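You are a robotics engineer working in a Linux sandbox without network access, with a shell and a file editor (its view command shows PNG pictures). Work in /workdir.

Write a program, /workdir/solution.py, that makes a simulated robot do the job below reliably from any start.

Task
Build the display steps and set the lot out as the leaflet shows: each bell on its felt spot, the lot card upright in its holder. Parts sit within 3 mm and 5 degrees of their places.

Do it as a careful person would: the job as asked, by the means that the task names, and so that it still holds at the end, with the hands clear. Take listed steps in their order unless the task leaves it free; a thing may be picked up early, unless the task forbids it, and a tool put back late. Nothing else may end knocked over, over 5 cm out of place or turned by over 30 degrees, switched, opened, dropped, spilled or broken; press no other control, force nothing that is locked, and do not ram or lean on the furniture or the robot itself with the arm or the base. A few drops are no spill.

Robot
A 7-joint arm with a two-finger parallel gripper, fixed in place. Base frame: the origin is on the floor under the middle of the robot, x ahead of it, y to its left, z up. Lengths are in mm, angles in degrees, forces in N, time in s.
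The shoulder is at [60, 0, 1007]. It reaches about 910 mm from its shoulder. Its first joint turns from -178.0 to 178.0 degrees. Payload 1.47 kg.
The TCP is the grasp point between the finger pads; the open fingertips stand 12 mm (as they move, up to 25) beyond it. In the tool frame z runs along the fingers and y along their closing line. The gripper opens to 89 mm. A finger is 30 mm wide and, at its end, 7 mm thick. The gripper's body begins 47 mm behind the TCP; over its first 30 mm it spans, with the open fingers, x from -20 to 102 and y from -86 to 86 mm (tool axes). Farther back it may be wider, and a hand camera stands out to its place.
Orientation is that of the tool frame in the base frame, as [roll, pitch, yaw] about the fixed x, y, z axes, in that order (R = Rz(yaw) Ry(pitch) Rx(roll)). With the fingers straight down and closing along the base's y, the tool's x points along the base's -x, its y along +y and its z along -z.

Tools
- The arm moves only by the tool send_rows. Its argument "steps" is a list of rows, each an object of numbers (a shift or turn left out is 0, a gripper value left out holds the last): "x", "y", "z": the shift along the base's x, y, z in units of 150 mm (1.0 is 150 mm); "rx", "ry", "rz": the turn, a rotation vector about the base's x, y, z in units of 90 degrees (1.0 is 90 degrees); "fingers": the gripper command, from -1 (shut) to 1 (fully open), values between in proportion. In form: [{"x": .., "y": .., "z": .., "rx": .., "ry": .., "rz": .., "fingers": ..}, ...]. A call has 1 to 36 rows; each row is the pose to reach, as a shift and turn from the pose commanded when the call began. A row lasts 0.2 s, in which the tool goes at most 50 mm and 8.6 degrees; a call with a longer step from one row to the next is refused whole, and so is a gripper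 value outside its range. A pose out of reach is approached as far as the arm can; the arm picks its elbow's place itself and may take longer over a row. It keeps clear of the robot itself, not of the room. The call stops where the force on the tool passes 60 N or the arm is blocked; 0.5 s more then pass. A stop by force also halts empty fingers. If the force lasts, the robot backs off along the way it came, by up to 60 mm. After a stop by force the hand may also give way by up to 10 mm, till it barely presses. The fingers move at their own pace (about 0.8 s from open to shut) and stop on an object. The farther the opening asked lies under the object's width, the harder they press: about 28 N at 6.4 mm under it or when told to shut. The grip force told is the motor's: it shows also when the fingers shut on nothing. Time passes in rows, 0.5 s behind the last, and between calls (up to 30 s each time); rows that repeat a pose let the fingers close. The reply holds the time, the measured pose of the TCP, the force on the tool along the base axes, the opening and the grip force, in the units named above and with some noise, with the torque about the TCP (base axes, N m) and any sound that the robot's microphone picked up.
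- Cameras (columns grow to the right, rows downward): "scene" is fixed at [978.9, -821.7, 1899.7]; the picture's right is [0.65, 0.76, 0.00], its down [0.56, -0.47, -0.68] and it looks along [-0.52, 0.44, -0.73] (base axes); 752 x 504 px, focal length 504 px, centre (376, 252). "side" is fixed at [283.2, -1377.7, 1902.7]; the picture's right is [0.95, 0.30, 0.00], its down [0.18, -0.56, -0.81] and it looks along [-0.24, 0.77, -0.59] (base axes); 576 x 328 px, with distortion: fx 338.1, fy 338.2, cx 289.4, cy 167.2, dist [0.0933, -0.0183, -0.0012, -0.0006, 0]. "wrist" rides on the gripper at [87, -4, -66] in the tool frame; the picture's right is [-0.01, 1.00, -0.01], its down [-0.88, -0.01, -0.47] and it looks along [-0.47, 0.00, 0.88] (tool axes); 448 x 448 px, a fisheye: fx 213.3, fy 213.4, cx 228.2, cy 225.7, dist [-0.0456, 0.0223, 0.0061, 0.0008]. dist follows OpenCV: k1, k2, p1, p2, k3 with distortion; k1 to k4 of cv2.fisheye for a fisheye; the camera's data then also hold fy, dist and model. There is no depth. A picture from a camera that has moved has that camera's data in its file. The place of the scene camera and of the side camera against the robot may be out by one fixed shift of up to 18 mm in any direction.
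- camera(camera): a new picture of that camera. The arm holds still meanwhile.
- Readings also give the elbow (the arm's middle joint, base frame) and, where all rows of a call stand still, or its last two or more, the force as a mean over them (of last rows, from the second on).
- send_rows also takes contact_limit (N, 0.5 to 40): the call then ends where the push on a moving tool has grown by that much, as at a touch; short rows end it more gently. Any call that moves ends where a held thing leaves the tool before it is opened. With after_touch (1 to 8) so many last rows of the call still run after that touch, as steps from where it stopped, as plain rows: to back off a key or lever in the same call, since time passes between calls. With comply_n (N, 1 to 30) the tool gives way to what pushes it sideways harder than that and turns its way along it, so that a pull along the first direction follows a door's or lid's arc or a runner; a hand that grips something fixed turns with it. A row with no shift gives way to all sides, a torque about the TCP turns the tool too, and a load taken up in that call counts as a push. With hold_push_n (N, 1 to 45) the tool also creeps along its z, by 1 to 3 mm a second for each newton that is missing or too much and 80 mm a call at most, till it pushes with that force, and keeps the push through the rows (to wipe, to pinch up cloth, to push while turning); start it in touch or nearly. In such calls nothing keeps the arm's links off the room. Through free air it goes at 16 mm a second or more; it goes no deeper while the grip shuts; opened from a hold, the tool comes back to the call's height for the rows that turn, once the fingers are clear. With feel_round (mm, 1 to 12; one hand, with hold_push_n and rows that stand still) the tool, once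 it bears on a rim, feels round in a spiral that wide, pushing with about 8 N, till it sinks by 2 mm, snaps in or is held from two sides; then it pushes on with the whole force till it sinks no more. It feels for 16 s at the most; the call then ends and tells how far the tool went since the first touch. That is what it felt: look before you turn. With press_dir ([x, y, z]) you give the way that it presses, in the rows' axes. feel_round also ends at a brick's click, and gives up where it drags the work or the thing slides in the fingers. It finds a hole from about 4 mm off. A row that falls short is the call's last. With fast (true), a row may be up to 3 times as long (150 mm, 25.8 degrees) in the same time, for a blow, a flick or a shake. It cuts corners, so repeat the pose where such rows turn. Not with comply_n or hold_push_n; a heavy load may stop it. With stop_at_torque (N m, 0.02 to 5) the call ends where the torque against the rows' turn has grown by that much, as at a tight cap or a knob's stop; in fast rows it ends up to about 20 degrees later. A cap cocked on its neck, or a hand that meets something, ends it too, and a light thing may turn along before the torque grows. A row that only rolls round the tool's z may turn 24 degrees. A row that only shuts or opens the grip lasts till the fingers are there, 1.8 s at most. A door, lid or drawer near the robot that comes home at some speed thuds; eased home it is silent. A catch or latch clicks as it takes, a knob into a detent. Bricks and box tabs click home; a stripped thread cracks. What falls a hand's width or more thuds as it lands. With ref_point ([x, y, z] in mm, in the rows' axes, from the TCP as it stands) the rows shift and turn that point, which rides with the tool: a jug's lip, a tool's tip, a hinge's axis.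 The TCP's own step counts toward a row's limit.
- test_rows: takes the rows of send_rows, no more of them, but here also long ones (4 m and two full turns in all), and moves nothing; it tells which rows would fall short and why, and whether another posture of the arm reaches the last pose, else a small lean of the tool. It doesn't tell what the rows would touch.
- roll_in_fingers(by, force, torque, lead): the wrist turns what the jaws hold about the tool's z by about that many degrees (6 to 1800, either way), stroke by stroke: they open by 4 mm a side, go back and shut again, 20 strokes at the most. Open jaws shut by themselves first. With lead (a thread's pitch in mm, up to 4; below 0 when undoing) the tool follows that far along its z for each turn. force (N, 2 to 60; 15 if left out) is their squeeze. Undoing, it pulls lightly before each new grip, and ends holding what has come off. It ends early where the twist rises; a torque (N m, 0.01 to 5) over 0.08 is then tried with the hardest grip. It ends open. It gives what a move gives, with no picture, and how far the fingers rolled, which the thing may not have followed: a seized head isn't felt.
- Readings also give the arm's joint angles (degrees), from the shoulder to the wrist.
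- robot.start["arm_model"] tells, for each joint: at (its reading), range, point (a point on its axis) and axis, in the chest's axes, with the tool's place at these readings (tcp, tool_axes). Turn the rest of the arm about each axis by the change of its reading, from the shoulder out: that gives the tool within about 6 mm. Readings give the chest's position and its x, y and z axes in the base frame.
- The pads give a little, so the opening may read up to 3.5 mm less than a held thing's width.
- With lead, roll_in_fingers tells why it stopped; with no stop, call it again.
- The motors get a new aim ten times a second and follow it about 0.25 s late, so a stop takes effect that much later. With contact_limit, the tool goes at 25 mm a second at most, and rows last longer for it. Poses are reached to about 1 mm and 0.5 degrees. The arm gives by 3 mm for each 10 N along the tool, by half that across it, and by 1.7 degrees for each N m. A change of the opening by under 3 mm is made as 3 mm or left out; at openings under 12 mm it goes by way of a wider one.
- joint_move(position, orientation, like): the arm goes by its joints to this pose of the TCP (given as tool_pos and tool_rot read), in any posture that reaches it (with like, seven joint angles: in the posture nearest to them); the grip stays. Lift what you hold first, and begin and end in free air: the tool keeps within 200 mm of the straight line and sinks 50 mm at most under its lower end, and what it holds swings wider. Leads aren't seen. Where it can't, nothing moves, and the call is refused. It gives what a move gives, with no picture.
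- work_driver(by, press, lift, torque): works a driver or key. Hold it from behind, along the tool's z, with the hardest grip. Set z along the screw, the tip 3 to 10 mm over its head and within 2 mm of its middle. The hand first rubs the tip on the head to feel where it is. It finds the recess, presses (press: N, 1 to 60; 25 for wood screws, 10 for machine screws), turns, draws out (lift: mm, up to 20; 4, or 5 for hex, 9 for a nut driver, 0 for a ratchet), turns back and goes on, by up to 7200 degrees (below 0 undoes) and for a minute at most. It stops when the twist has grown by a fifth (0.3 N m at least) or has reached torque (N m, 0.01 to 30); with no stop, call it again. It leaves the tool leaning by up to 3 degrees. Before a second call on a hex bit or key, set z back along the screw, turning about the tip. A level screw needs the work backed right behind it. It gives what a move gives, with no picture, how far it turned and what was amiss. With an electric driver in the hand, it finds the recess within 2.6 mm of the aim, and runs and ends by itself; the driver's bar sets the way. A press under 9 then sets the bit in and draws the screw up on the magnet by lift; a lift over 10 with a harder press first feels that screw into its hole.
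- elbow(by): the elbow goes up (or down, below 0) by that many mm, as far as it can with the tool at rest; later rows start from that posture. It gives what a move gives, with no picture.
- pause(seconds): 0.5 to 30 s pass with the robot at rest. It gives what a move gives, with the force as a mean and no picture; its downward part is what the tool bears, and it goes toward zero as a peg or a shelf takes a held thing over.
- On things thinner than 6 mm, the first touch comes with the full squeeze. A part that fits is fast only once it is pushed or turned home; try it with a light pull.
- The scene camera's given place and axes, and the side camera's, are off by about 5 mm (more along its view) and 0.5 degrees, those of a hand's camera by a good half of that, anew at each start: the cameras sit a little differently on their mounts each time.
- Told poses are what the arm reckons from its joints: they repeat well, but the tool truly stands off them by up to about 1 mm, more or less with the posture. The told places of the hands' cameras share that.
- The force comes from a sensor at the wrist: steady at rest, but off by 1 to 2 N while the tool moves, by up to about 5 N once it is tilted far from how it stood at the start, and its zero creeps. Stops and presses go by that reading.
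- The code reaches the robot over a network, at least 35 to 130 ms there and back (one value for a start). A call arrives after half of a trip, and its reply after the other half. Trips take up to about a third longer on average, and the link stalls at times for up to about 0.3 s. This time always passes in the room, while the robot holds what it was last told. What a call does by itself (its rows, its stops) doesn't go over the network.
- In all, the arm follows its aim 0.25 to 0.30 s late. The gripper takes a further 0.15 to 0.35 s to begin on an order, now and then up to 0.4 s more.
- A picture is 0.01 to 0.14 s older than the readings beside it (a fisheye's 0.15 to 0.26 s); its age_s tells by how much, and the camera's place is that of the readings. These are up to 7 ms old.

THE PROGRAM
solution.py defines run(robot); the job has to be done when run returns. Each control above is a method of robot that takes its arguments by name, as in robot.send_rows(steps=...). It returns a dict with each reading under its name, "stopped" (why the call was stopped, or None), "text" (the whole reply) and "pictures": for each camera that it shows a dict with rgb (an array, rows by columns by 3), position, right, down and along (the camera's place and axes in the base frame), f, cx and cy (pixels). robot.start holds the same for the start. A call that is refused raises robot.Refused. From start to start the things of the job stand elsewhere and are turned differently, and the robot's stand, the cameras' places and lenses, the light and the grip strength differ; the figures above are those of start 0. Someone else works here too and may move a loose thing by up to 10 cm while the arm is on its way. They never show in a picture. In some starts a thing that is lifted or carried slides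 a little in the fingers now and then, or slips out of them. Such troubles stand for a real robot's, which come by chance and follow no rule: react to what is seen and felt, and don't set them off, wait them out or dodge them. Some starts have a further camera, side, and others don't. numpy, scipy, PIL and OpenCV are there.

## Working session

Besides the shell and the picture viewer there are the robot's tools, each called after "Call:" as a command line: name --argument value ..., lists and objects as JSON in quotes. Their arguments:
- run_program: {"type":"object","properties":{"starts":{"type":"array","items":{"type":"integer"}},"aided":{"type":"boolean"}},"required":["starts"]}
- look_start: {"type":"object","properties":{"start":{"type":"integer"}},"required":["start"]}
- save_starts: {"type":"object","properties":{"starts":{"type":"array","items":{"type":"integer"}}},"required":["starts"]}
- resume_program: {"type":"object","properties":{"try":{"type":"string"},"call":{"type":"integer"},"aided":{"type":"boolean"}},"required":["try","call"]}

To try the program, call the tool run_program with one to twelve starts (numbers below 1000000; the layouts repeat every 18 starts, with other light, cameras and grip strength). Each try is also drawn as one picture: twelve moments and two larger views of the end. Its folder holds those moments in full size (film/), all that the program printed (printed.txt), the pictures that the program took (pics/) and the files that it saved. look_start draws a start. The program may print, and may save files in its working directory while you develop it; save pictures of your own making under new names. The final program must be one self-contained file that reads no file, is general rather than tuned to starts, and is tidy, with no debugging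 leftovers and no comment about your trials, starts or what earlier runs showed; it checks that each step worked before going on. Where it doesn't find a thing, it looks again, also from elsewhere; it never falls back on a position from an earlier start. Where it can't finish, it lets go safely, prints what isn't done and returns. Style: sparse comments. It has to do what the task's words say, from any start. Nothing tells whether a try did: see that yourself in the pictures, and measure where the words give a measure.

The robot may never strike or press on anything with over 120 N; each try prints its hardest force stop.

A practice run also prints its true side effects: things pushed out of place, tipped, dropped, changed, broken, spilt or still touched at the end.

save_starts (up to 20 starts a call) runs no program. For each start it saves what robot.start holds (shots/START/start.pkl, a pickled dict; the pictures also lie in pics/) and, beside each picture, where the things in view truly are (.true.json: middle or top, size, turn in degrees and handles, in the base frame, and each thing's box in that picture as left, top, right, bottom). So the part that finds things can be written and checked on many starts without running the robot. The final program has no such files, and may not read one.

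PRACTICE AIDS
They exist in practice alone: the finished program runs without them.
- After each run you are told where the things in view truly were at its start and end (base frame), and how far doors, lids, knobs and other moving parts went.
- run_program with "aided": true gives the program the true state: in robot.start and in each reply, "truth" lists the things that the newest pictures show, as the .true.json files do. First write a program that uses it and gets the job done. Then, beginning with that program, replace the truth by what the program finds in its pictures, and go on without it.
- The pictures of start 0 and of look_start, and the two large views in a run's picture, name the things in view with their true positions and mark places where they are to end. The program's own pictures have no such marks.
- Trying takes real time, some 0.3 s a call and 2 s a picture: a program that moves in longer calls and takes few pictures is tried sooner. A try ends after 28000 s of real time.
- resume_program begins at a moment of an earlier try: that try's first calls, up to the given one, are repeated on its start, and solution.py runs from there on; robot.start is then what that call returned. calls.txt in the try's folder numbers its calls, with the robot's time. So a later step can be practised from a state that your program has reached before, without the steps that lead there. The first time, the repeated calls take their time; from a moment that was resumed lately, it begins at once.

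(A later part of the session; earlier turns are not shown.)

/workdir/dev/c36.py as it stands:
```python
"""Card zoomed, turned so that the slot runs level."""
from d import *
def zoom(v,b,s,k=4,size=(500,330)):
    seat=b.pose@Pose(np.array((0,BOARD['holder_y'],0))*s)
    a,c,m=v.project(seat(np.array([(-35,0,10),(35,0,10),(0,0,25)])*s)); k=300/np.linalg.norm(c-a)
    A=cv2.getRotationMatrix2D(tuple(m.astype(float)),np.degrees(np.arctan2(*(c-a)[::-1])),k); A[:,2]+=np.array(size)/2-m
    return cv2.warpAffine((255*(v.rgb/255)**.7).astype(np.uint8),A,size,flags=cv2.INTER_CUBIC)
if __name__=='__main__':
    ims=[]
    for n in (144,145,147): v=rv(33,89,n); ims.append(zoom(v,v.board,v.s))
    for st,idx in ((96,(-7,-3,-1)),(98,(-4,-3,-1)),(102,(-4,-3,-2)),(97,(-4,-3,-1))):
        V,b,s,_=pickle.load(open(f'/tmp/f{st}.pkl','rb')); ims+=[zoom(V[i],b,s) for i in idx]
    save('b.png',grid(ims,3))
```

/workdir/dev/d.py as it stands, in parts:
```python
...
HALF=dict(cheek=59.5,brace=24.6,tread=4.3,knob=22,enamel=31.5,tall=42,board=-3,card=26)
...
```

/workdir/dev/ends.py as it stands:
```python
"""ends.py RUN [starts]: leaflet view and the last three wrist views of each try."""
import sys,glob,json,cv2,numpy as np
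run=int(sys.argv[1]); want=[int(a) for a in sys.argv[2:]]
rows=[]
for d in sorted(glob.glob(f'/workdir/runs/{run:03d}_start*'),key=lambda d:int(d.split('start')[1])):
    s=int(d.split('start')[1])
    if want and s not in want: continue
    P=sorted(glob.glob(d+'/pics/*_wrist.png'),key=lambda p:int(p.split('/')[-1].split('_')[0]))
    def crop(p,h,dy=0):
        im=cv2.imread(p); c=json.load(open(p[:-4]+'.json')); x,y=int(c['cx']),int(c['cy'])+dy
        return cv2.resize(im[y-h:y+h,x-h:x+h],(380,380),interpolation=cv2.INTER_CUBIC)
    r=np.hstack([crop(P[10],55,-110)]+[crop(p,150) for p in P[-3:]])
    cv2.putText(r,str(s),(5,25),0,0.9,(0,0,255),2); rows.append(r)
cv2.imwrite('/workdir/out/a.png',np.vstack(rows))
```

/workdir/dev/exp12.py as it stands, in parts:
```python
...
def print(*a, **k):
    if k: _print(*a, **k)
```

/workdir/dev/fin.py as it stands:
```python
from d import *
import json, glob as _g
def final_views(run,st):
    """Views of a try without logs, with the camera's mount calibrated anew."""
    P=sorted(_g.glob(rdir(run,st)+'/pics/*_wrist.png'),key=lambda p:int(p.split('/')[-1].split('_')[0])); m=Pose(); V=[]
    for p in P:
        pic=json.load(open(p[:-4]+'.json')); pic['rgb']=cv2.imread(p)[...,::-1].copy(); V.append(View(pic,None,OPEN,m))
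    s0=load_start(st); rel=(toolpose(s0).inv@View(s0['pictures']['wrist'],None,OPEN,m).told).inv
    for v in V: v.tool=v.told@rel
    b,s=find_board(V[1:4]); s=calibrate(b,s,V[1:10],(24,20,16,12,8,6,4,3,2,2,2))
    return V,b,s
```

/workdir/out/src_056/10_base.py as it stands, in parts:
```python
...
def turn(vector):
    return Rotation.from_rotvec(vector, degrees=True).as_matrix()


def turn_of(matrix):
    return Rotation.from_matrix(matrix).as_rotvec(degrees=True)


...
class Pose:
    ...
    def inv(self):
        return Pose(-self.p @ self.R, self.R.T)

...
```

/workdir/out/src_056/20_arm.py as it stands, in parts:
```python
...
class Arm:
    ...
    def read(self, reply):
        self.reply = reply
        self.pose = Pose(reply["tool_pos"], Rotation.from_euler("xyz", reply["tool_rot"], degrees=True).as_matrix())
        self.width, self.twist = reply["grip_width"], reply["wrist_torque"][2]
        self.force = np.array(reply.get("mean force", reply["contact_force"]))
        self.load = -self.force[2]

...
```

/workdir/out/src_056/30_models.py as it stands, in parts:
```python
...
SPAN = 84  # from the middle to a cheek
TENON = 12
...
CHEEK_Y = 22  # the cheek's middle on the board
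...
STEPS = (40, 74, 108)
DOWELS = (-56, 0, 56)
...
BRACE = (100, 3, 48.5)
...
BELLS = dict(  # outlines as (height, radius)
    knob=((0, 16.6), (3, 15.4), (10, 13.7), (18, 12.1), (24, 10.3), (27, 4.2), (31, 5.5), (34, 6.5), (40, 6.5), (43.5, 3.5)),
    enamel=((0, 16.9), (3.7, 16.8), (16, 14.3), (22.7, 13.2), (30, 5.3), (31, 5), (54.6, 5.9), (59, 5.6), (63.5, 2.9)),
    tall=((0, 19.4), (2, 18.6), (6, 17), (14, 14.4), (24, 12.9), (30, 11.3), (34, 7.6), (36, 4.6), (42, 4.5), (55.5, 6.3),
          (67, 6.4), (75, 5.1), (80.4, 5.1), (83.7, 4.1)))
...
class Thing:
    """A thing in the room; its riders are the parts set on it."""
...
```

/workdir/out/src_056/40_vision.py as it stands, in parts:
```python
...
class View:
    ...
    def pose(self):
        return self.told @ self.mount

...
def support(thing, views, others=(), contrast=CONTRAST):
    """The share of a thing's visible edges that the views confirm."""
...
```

```bash
cd /workdir/dev; cat > c54.py <<'E'
from fin import *
D={135:"529 132 748 46|460 91 794,569 202 794,466 193 816,552 111 780,515 146 812,477 182 843,518 75 805,550 110 805,585 145 805,481 112 845,514 147 845,547 181 845,444 147 887,478 182 887,510 217 887",
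136:"547 83 758 -169|632 76 807,470 47 807,563 -8 830,541 115 793,551 61 826,561 9 859,591 125 819,541 115 819,491 106 819,601 71 861,551 62 861,501 52 861,611 18 905,562 8 905,511 -2 905",
137:"435 352 755 -23|366 405 806,520 340 806,470 438 829,422 321 791,443 372 825,465 424 858,374 340 817,422 322 817,470 302 817,395 392 860,444 373 860,492 353 860,416 444 905,464 424 905,512 403 905",
138:"435 165 761 -125|499 219 810,407 87 810,509 113 832,409 184 795,453 154 828,497 122 861,438 224 821,410 183 821,381 142 821,481 193 863,454 152 863,426 111 863,525 163 905,497 122 905,468 81 905",
139:"509 293 758 -147|590 320 807,451 231 807,557 215 830,491 322 793,521 275 826,550 229 860,533 349 819,492 320 819,448 294 819,564 303 861,520 276 861,478 248 861,592 256 905,550 230 905,507 201 905",
140:"483 297 743 140|532 228 792,406 332 792,425 226 815,504 322 777,469 280 811,434 239 844,542 289 803,504 323 803,464 355 803,508 248 846,469 280 846,430 312 846,473 206 889,434 238 889,395 271 889",
141:"533 159 758 77|495 86 806,531 241 806,446 179 828,565 151 791,513 164 824,461 176 856,553 104 817,564 152 817,576 200 817,501 116 858,513 164 858,524 212 858,450 128 900,460 175 900,472 223 900",
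142:"449 229 760 -131|515 275 807,413 157 807,515 172 828,426 250 793,465 217 825,504 183 856,458 287 818,426 250 818,394 214 818,497 252 858,465 216 858,433 180 858,534 219 899,502 182 899,472 146 899",
143:"483 278 747 157|548 228 794,402 288 794,448 195 816,496 306 780,476 258 812,455 209 845,541 288 805,496 306 805,450 326 805,520 239 846,475 258 846,430 276 846,501 190 889,455 209 889,409 228 889",
144:"505 211 752 -148|586 236 801,447 149 801,554 133 824,489 239 787,517 193 820,545 146 853,531 267 812,488 239 812,446 212 812,559 220 855,517 193 855,474 166 855,588 172 898,545 147 898,502 120 898",
145:"581 91 758 -68|570 173 806,630 25 806,663 125 828,550 80 792,599 98 824,648 119 857,531 125 817,551 80 817,570 34 817,582 145 858,600 100 858,618 54 858,630 165 901,649 120 901,667 74 901"}
rows=[(y+CHEEK_Y,z-TENON) for y,z in zip(DOWELS,STEPS)]
N=[(x,CHEEK_Y,-TENON+HALF['cheek']) for x in(-SPAN,SPAN)]+[(0,94,rows[2][1]-BRACE[2]+HALF['brace'])]+[(0,y,z+HALF['tread']) for y,z in rows]+[(k*52,y,z+9.4+HALF[n]) for (y,z),n in zip(rows,BELLS) for k in(-1,0,1)]
N=np.array(N)
for st,t in D.items():
    h,p=t.split('|'); h=np.array(h.split(),float); P=np.array([q.split() for q in p.split(',')],float)
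    V,b,s=final_views(57,st)
    B=Pose(h[:3]+Z*3*s,turn(Z*h[3])); e=np.linalg.norm(P-B(N*s),axis=1)
    rel=[np.linalg.norm((B.inv(P[6+i])-B.inv(P[3+i//3]))[:2]-((i%3-1)*52*s,0)) for i in range(9)]
    print(st,'scale %.3f frame max %.1f bells max %.1f, off their felts max %.1f'%(s,e[:6].max(),e[6:].max(),max(rel)))
    if st==139:
        new=Thing('board',b.shape,Pose((509,293,b.pose.p[2]),b.pose.R))
        print([(i,int(v.tool.p[2]-b.pose.p[2]),int(np.linalg.norm((v.tool.p-b.pose.p)[:2])),'%.1f/%.1f'%(support(b,[v]),support(new,[v]))) for i,v in enumerate(V[:20])])
E
python3 c54.py; python3 c43.py 57 135 136 137 138 139 140 141 142 143 144 145; cd ..; python3 dev/ends.py 57 136 137 138 139 140 141 142 143 144 145
```

```text
135 scale 0.922 frame max 1.6 bells max 1.7, off their felts max 2.2
136 scale 0.976 frame max 2.2 bells max 1.0, off their felts max 1.4
137 scale 0.992 frame max 1.5 bells max 2.0, off their felts max 1.9
138 scale 0.959 frame max 1.4 bells max 2.6, off their felts max 2.7
139 scale 0.999 frame max 4.4 bells max 4.5, off their felts max 2.2
[(0, 250, 286, '0.4/0.1'), (1, 355, 241, '0.7/0.1'), (2, 355, 96, '0.6/0.1'), (3, 354, 293, '0.8/0.2'), (4, 146, 13, '0.8/0.1'), (5, 104, 69, '0.1/0.2'), (6, 143, 2, '0.2/0.1'), (7, 117, 68, '0.1/0.2'), (8, 104, 69, '0.1/0.3'), (9, 146, 12, '0.2/0.2'), (10, 355, 217, '0.1/0.2'), (11, 355, 92, '0.1/0.3'), (12, 355, 318, '0.2/0.4'), (13, 147, 79, '0.1/0.4'), (14, 105, 132, '0.1/0.2'), (15, 142, 64, '0.1/0.2'), (16, 118, 82, '0.1/0.2'), (17, 105, 4, '0.2/0.2'), (18, 147, 57, '0.1/0.2'), (19, 168, 84, '0.1/0.3')]
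140 scale 0.974 frame max 1.7 bells max 1.7, off their felts max 1.3
141 scale 0.947 frame max 1.2 bells max 1.3, off their felts max 1.4
142 scale 0.923 frame max 1.8 bells max 1.7, off their felts max 2.2
143 scale 0.943 frame max 2.3 bells max 2.3, off their felts max 1.4
144 scale 0.971 frame max 1.7 bells max 1.5, off their felts max 1.5
145 scale 0.948 frame max 1.9 bells max 1.7, off their felts max 2.2
135 front 0.94 offset [-0.9 -1.2 -0.1] slope -0.3 lean 0.5
136 front 0.94 offset [ 1.3 -0.1  0.4] slope -0.3 lean 0.6
137 front 0.92 offset [-0.2 -0.8  0.1] slope -0.0 lean 0.8
138 front 0.96 offset [0.3 0.3 0.3] slope 0.2 lean 0.9
139 no card
140 front 0.93 offset [ 1.  -1.3 -0.2] slope -0.2 lean 1.3
141 front 0.89 offset [-0.7 -1.2  0.1] slope -0.4 lean 0.8
142 front 0.94 offset [ 1.1 -1.1 -0.3] slope 0.2 lean 1.0
143 front 0.88 offset [ 1.6 -0.2  0.3] slope -0.5 lean 0.5
144 front 0.96 offset [1.7 0.3 0.3] slope -0.1 lean 0.5
145 front 0.97 offset [-0.3  0.4  0.3] slope 0.5 lean 1.0
```

View /workdir/out/a.png

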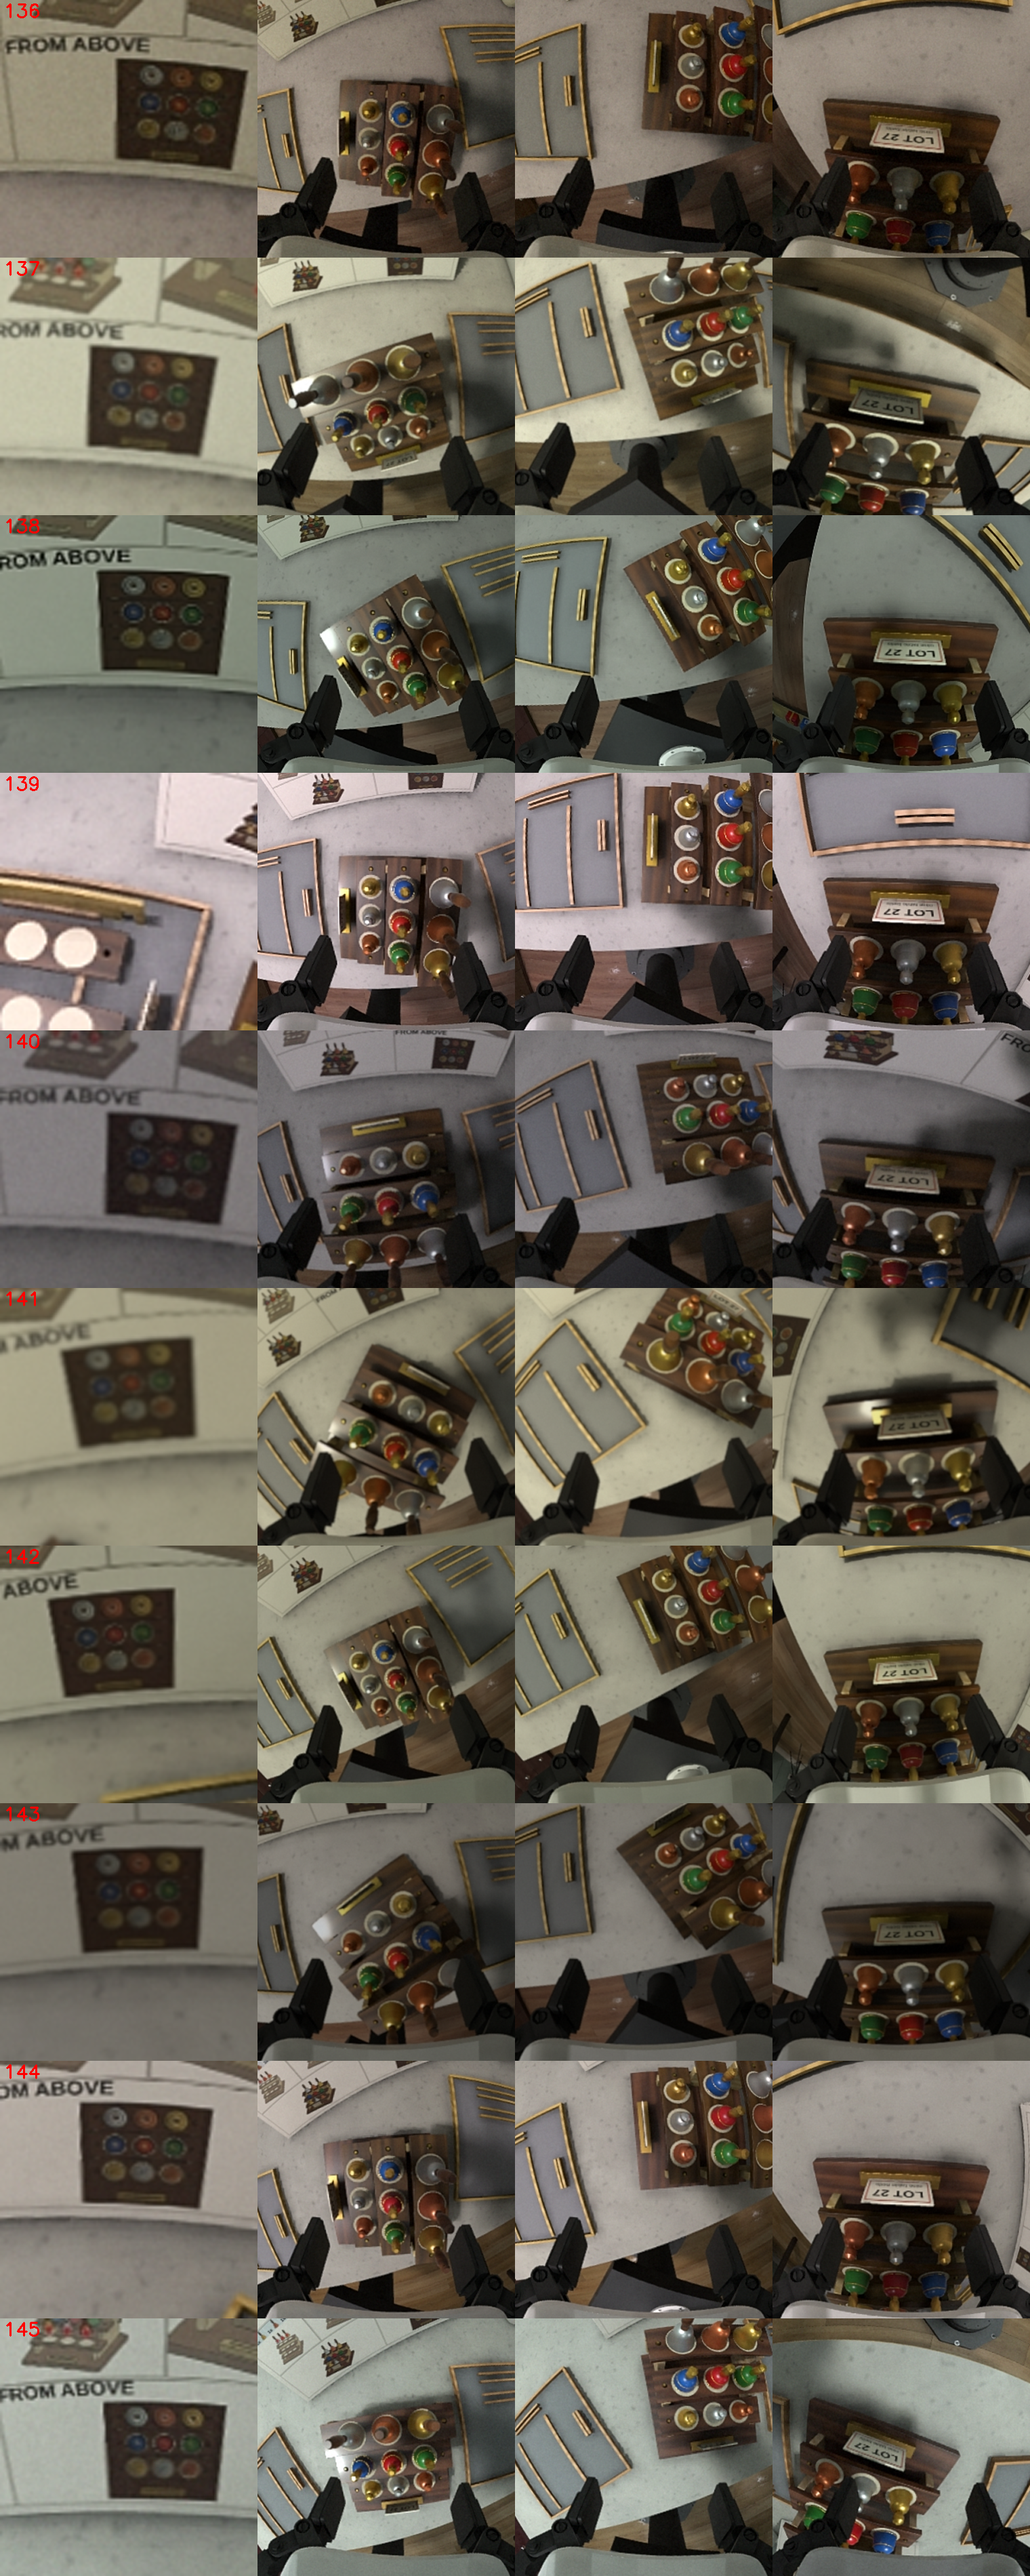

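```bash
cd /workdir && md5sum solution.py && cat dev/fin.py && echo ------- && cat dev/c54.py && echo ------- && cat dev/c43.py
```

```text
e3d438b1a44d98b4ec2a589079f3e1b1  solution.py
from d import *
import json, glob as _g
def final_views(run,st):
    """Views of a try without logs, with the camera's mount calibrated anew."""
    P=sorted(_g.glob(rdir(run,st)+'/pics/*_wrist.png'),key=lambda p:int(p.split('/')[-1].split('_')[0])); m=Pose(); V=[]
    for p in P:
        pic=json.load(open(p[:-4]+'.json')); pic['rgb']=cv2.imread(p)[...,::-1].copy(); V.append(View(pic,None,OPEN,m))
    s0=load_start(st); rel=(toolpose(s0).inv@View(s0['pictures']['wrist'],None,OPEN,m).told).inv
    for v in V: v.tool=v.told@rel
    b,s=find_board(V[1:4]); s=calibrate(b,s,V[1:10],(24,20,16,12,8,6,4,3,2,2,2))
    return V,b,s
-------
from fin import *
D={135:"529 132 748 46|460 91 794,569 202 794,466 193 816,552 111 780,515 146 812,477 182 843,518 75 805,550 110 805,585 145 805,481 112 845,514 147 845,547 181 845,444 147 887,478 182 887,510 217 887",
136:"547 83 758 -169|632 76 807,470 47 807,563 -8 830,541 115 793,551 61 826,561 9 859,591 125 819,541 115 819,491 106 819,601 71 861,551 62 861,501 52 861,611 18 905,562 8 905,511 -2 905",
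137:"435 352 755 -23|366 405 806,520 340 806,470 438 829,422 321 791,443 372 825,465 424 858,374 340 817,422 322 817,470 302 817,395 392 860,444 373 860,492 353 860,416 444 905,464 424 905,512 403 905",
138:"435 165 761 -125|499 219 810,407 87 810,509 113 832,409 184 795,453 154 828,497 122 861,438 224 821,410 183 821,381 142 821,481 193 863,454 152 863,426 111 863,525 163 905,497 122 905,468 81 905",
139:"509 293 758 -147|590 320 807,451 231 807,557 215 830,491 322 793,521 275 826,550 229 860,533 349 819,492 320 819,448 294 819,564 303 861,520 276 861,478 248 861,592 256 905,550 230 905,507 201 905",
140:"483 297 743 140|532 228 792,406 332 792,425 226 815,504 322 777,469 280 811,434 239 844,542 289 803,504 323 803,464 355 803,508 248 846,469 280 846,430 312 846,473 206 889,434 238 889,395 271 889",
141:"533 159 758 77|495 86 806,531 241 806,446 179 828,565 151 791,513 164 824,461 176 856,553 104 817,564 152 817,576 200 817,501 116 858,513 164 858,524 212 858,450 128 900,460 175 900,472 223 900",
142:"449 229 760 -131|515 275 807,413 157 807,515 172 828,426 250 793,465 217 825,504 183 856,458 287 818,426 250 818,394 214 818,497 252 858,465 216 858,433 180 858,534 219 899,502 182 899,472 146 899",
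143:"483 278 747 157|548 228 794,402 288 794,448 195 816,496 306 780,476 258 812,455 209 845,541 288 805,496 306 805,450 326 805,520 239 846,475 258 846,430 276 846,501 190 889,455 209 889,409 228 889",
144:"505 211 752 -148|586 236 801,447 149 801,554 133 824,489 239 787,517 193 820,545 146 853,531 267 812,488 239 812,446 212 812,559 220 855,517 193 855,474 166 855,588 172 898,545 147 898,502 120 898",
145:"581 91 758 -68|570 173 806,630 25 806,663 125 828,550 80 792,599 98 824,648 119 857,531 125 817,551 80 817,570 34 817,582 145 858,600 100 858,618 54 858,630 165 901,649 120 901,667 74 901"}
rows=[(y+CHEEK_Y,z-TENON) for y,z in zip(DOWELS,STEPS)]
N=[(x,CHEEK_Y,-TENON+HALF['cheek']) for x in(-SPAN,SPAN)]+[(0,94,rows[2][1]-BRACE[2]+HALF['brace'])]+[(0,y,z+HALF['tread']) for y,z in rows]+[(k*52,y,z+9.4+HALF[n]) for (y,z),n in zip(rows,BELLS) for k in(-1,0,1)]
N=np.array(N)
for st,t in D.items():
    h,p=t.split('|'); h=np.array(h.split(),float); P=np.array([q.split() for q in p.split(',')],float)
    V,b,s=final_views(57,st)
    B=Pose(h[:3]+Z*3*s,turn(Z*h[3])); e=np.linalg.norm(P-B(N*s),axis=1)
    rel=[np.linalg.norm((B.inv(P[6+i])-B.inv(P[3+i//3]))[:2]-((i%3-1)*52*s,0)) for i in range(9)]
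    print(st,'scale %.3f frame max %.1f bells max %.1f, off their felts max %.1f'%(s,e[:6].max(),e[6:].max(),max(rel)))
    if st==139:
        new=Thing('board',b.shape,Pose((509,293,b.pose.p[2]),b.pose.R))
        print([(i,int(v.tool.p[2]-b.pose.p[2]),int(np.linalg.norm((v.tool.p-b.pose.p)[:2])),'%.1f/%.1f'%(support(b,[v]),support(new,[v]))) for i,v in enumerate(V[:20])])
-------
"""c43.py RUN starts...: last edge-on view (cyan upright, red 5 degrees) and last front view of the card, from the pictures alone."""
from fin import *
from c36 import zoom
import sys
from multiprocessing import Pool
run=int(sys.argv[1])
def one(st):
    V,b,s=final_views(run,st); V=V[-30:]
    rows=[(y+CHEEK_Y,z-TENON) for y,z in zip(DOWELS,STEPS)]
    parts=[("cheek",(x,CHEEK_Y,-TENON)) for x in(-SPAN,SPAN)]+[("tread",(0,y,z)) for y,z in rows]
    parts+=[(kind,(k*52,y,z+9.4)) for (y,z),kind in zip(rows,BELLS) for k in(-1,0,1)]
    b.riders=[Thing(n,shape_of(n,s),b.pose@Pose(np.array(p)*s)) for n,p in parts]; things=[b]+b.riders
    sc=Scene.__new__(Scene); sc.board,sc.things=b,things; sc.follow_board(V[-3]); sc.confirm(b,V[-4:])
    S=lambda:b.pose@Pose(np.array((0,BOARD['holder_y'],0))*s); seat=S()
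    E=[v for v in V if np.linalg.norm(seat.inv(v.tool.p)[:2])<16 and abs(seat.inv(v.pose.p)[1])<14 and 95<seat.inv(v.tool.p)[2]<135]
    F=[v for v in V if np.linalg.norm(seat.inv(v.pose.p)[:2]-(0,-100))<10 and seat.inv(v.pose.p)[2]<215]
    if not E or not F: return '%d no card'%st,np.zeros((240,1114,3),np.uint8)
    f=F[-1]; fit(b,[f],FLAT,things,(3,2,2)); seat=S(); c=Thing('card',card_shape(s),seat); sc.lean_of(c,seat,[f],COCKED)
    sup=fit(c,[f],(3,.2,.5,5,8,.2),things,(3,2,2),seat+Z*5); e=seat.inv@c.pose; front=zoom(f,b,s,size=(364,240))
    v=E[-1]; fit(b,[v],FLAT,things,(3,2,2)); seat=S(); eye=seat.inv(v.pose.p); sg=np.sign(eye[0]); ln0=sc.lean_of(c,seat,[v])
    xs=np.arange(-92,58,.2)*sg; ys=np.arange(-18,18,.15); G=np.stack([*np.meshgrid(xs,ys),np.full((len(ys),len(xs)),10*s)],-1)
    px=v.project(seat(G.reshape(-1,3))).reshape(len(ys),len(xs),2).astype(np.float32)
    im=cv2.remap(v.rgb.astype(np.uint8),px[...,0],px[...,1],cv2.INTER_CUBIC)
    for ln,col in((0,(0,255,255)),(5,(255,0,0)),(-5,(255,0,0))):
        for x in(-35,-20,0,20,35):
            p=np.array((x*s,45*s*np.radians(ln),50*s)); q=eye+(p-eye)*(eye[2]-10*s)/(eye[2]-p[2])
            cv2.circle(im,(int((q[0]*sg+92)/.2),int((q[1]+18)/.15)),2,col,-1)
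    cv2.putText(im,str(st),(4,18),0,.6,(255,255,255),2)
    return '%d front %.2f offset %s slope %.1f lean %.1f'%(st,sup,(e(Z*25*s)-Z*25*s).round(1),turn_of(e.R)[1],ln0),np.hstack([im,front])
R=Pool(2).map(one,map(int,sys.argv[2:]))
for t,_ in R: print(t)
ims=[im for _,im in R]; ims+=[ims[0]*0]*(len(ims)%2)
save('b.png',cv2.resize(grid(ims,2),None,fx=.8,fy=.8,interpolation=cv2.INTER_AREA))
```

```bash
cd /workdir && ls && ls -d */*057* 2>/dev/null | head -20; ls -dt */ | head
```

```text
__pycache__
build.sh
dev
out
pics
runs
shots
solution.py
src
start0
runs/057_start135
runs/057_start136
runs/057_start137
runs/057_start138
runs/057_start139
runs/057_start140
runs/057_start141
runs/057_start142
runs/057_start143
runs/057_start144
runs/057_start145
dev/
shots/
runs/
out/
__pycache__/
src/
pics/
start0/
```

```bash
cd /workdir/dev && sed -i 's|    b,s=find_board(V\[1:4\]); s=calibrate(b,s,V\[1:10\],(24,20,16,12,8,6,4,3,2,2,2))|    k=10 if (run,st)==(57,139) else 1\n    b,s=find_board(V[k:k+3]); s=calibrate(b,s,V[k:k+9],(24,20,16,12,8,6,4,3,2,2,2))|' fin.py && tail -4 fin.py && sed 's/^for st,t in D.items():/for st,t in [(139,D[139])]:/' c54.py > c55.py && python c55.py && python c43.py 57 139; cat ../runs/057_start139/printed.txt; grep -n "def save" -A3 d.py; md5sum ../solution.py
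```

```text
    for v in V: v.tool=v.told@rel
    k=10 if (run,st)==(57,139) else 1
    b,s=find_board(V[k:k+3]); s=calibrate(b,s,V[k:k+9],(24,20,16,12,8,6,4,3,2,2,2))
    return V,b,s
139 scale 0.982 frame max 2.9 bells max 1.7, off their felts max 2.2
[(0, 231, 336, '0.1/0.1'), (1, 336, 295, '0.1/0.1'), (2, 336, 98, '0.1/0.1'), (3, 336, 242, '0.2/0.2'), (4, 127, 50, '0.0/0.1'), (5, 85, 15, '0.9/0.9'), (6, 124, 65, '0.8/0.8'), (7, 99, 94, '0.9/0.9'), (8, 86, 132, '0.9/0.9'), (9, 127, 74, '0.9/0.9'), (10, 336, 169, '0.9/0.9'), (11, 336, 117, '0.8/0.8'), (12, 336, 371, '0.9/0.8'), (13, 128, 17, '0.9/0.8'), (14, 86, 69, '0.9/0.9'), (15, 124, 7, '0.9/0.8'), (16, 99, 60, '0.9/0.8'), (17, 86, 67, '0.9/0.8'), (18, 128, 17, '0.9/0.9'), (19, 149, 121, '0.8/0.8')]
139 front 0.97 offset [0.9 0.5 0.2] slope 0.2 lean 1.2
Setting the tread: the part slipped out of the fingers.
The steps are built and the lot is set out.
e3d438b1a44d98b4ec2a589079f3e1b1  ../solution.py
```

```bash
cd /workdir/dev && cat > c56.py <<'E'
exec(open('c54.py').read().split('for st,t in D.items')[0])
st=139; h,p=D[st].split('|'); h=np.array(h.split(),float); P=np.array([q.split() for q in p.split(',')],float)
V,b,s=final_views(57,st); print('SPAN',SPAN,'scale',s,'board seen',b.pose.p.round(1),turn_of(b.pose.R).round(2))
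for sc in (s,.975):
  for hd in (h[3],turn_of(b.pose.R)[2]):
    B=Pose(h[:3]+Z*3*sc,turn(Z*hd)); print('scale %.3f heading %.2f'%(sc,hd)); print((B.inv(P)-N*sc)[:6].round(1).tolist(), np.linalg.norm(B.inv(P)-N*sc,axis=1).max().round(1))
E
python c56.py; ls ../runs/057_start139 ../runs/057_start139/film; ls ../shots/139/pics 2>/dev/null; python - <<'E'
import json,glob
for f in glob.glob('/workdir/shots/139/pics/*scene.true.json'):
    d=json.load(open(f)); print(json.dumps(d)[:2500])
E
```

```text
SPAN 84 scale 0.9816786048606971 board seen [509.5 293.3 760.2] [   0.      0.   -147.56]
scale 0.982 heading -147.00
[[-0.2, -0.1, -0.6], [-0.1, -1.2, -0.6], [2.2, -0.7, -1.7], [-0.7, -0.7, 0.3], [-0.3, 0.0, -0.0], [0.5, -0.6, 0.6]] 2.9
scale 0.982 heading -147.56
[[-0.4, -0.9, -0.6], [-0.3, -0.4, -0.6], [1.3, -0.7, -1.7], [-0.4, -0.8, 0.3], [-0.5, 0.0, -0.0], [-0.3, -0.6, 0.6]] 2.3
scale 0.975 heading -147.00
[[-0.7, 0.0, -0.2], [0.5, -1.0, -0.2], [2.2, -0.1, -1.2], [-0.7, -1.0, 0.6], [-0.3, 0.2, 0.4], [0.5, -0.0, 1.3]] 2.5
scale 0.975 heading -147.56
[[-0.9, -0.8, -0.2], [0.3, -0.2, -0.2], [1.3, -0.1, -1.2], [-0.4, -1.0, 0.6], [-0.5, 0.2, 0.4], [-0.3, -0.0, 1.3]] 1.8
../runs/057_start139:
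calls.txt
film
film.png
pics
printed.txt
solution.py

../runs/057_start139/film:
00_0s.png
01_29s.png
02_76s.png
03_120s.png
04_172s.png
05_215s.png
06_303s.png
07_396s.png
08_541s.png
09_668s.png
10_867s.png
11_921s.png
000_scene.json
000_scene.png
000_scene.true.json
000_side.json
000_side.png
000_side.true.json
000_wrist.json
000_wrist.png
000_wrist.true.json
{"time_s": 0.0, "things": [{"name": "display board", "centre": [532.0, 232.0, 758.0], "size": [220.0, 212.0, 26.0], "yaw": -147.0, "tilt": 0, "foot_top_z": [745.0, 771.0], "box": [518, 256, 604, 298]}, {"name": "stepped cheek", "centre": [783.0, 71.0, 809.0], "size": [12.0, 165.0, 117.0], "yaw": -123.0, "tilt": 0, "foot_top_z": [751.0, 868.0], "box": [615, 288, 672, 320]}, {"name": "stepped cheek", "centre": [809.0, 111.0, 809.0], "size": [12.0, 165.0, 117.0], "yaw": -123.0, "tilt": 0, "foot_top_z": [751.0, 868.0], "box": [623, 283, 679, 315]}, {"name": "slotted brace", "centre": [427.0, 616.0, 775.0], "size": [196.0, 6.0, 48.0], "yaw": 127.0, "tilt": 0, "foot_top_z": [751.0, 799.0], "box": [520, 207, 543, 231]}, {"name": "display tread", "centre": [265.0, 498.0, 763.0], "size": [196.0, 51.0, 9.0], "yaw": 127.0, "tilt": 0, "foot_top_z": [759.0, 768.0], "box": [475, 220, 512, 244]}, {"name": "display tread", "centre": [333.0, 533.0, 763.0], "size": [196.0, 51.0, 9.0], "yaw": 127.0, "tilt": 0, "foot_top_z": [759.0, 768.0], "box": [492, 218, 525, 242]}, {"name": "display tread", "centre": [384.0, 594.0, 763.0], "size": [196.0, 51.0, 9.0], "yaw": 129.0, "tilt": 0, "foot_top_z": [759.0, 768.0], "box": [505, 214, 542, 235]}, {"name": "brass knob bell", "centre": [637.0, -26.0, 773.0], "size": [33.0, 32.0, 43.0], "yaw": -43.0, "tilt": 0, "foot_top_z": [751.0, 794.0], "box": [588, 310, 599, 325]}, {"name": "nickel knob bell",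 "centre": [669.0, -58.0, 773.0], "size": [33.0, 32.0, 43.0], "yaw": 22.0, "tilt": 0, "foot_top_z": [751.0, 794.0], "box": [599, 317, 610, 332]}, {"name": "copper knob bell", "centre": [689.0, 27.0, 773.0], "size": [33.0, 32.0, 43.0], "yaw": 38.0, "tilt": 0, "foot_top_z": [751.0, 794.0], "box": [604, 303, 615, 318]}, {"name": "blue enamel bell", "centre": [728.0, -87.0, 782.0], "size": [35.0, 34.0, 62.0], "yaw": -152.0, "tilt": 0, "foot_top_z": [751.0, 813.0], "box": [619, 321, 632, 341]}, {"name": "red enamel bell", "centre": [784.0, -131.0, 782.0], "size": [35.0, 34.0, 62.0], "yaw": 166.0, "tilt": 0, "foot_top_z": [751.0, 813.0], "box": [640, 332, 653, 353]}, {"name": "green enamel bell", "centre": [773.0, -24.0, 782.0], "size": [35.0, 34.0, 62.0], "yaw": -21.0, "tilt": 0, "foot_top_z": [751.0, 813.0], "box": [633, 312, 645, 332]}, {"name": "tall nickel bell", "centre": [823.0, -27.0, 792.0], "size": [39.0, 37.0, 83.0], "yaw": 163.0, "tilt": 0, "foot_top_z": [751.0, 833.0], "box": [649, 309, 664, 335]}, {"name": "tall copper bell", "centre":
```

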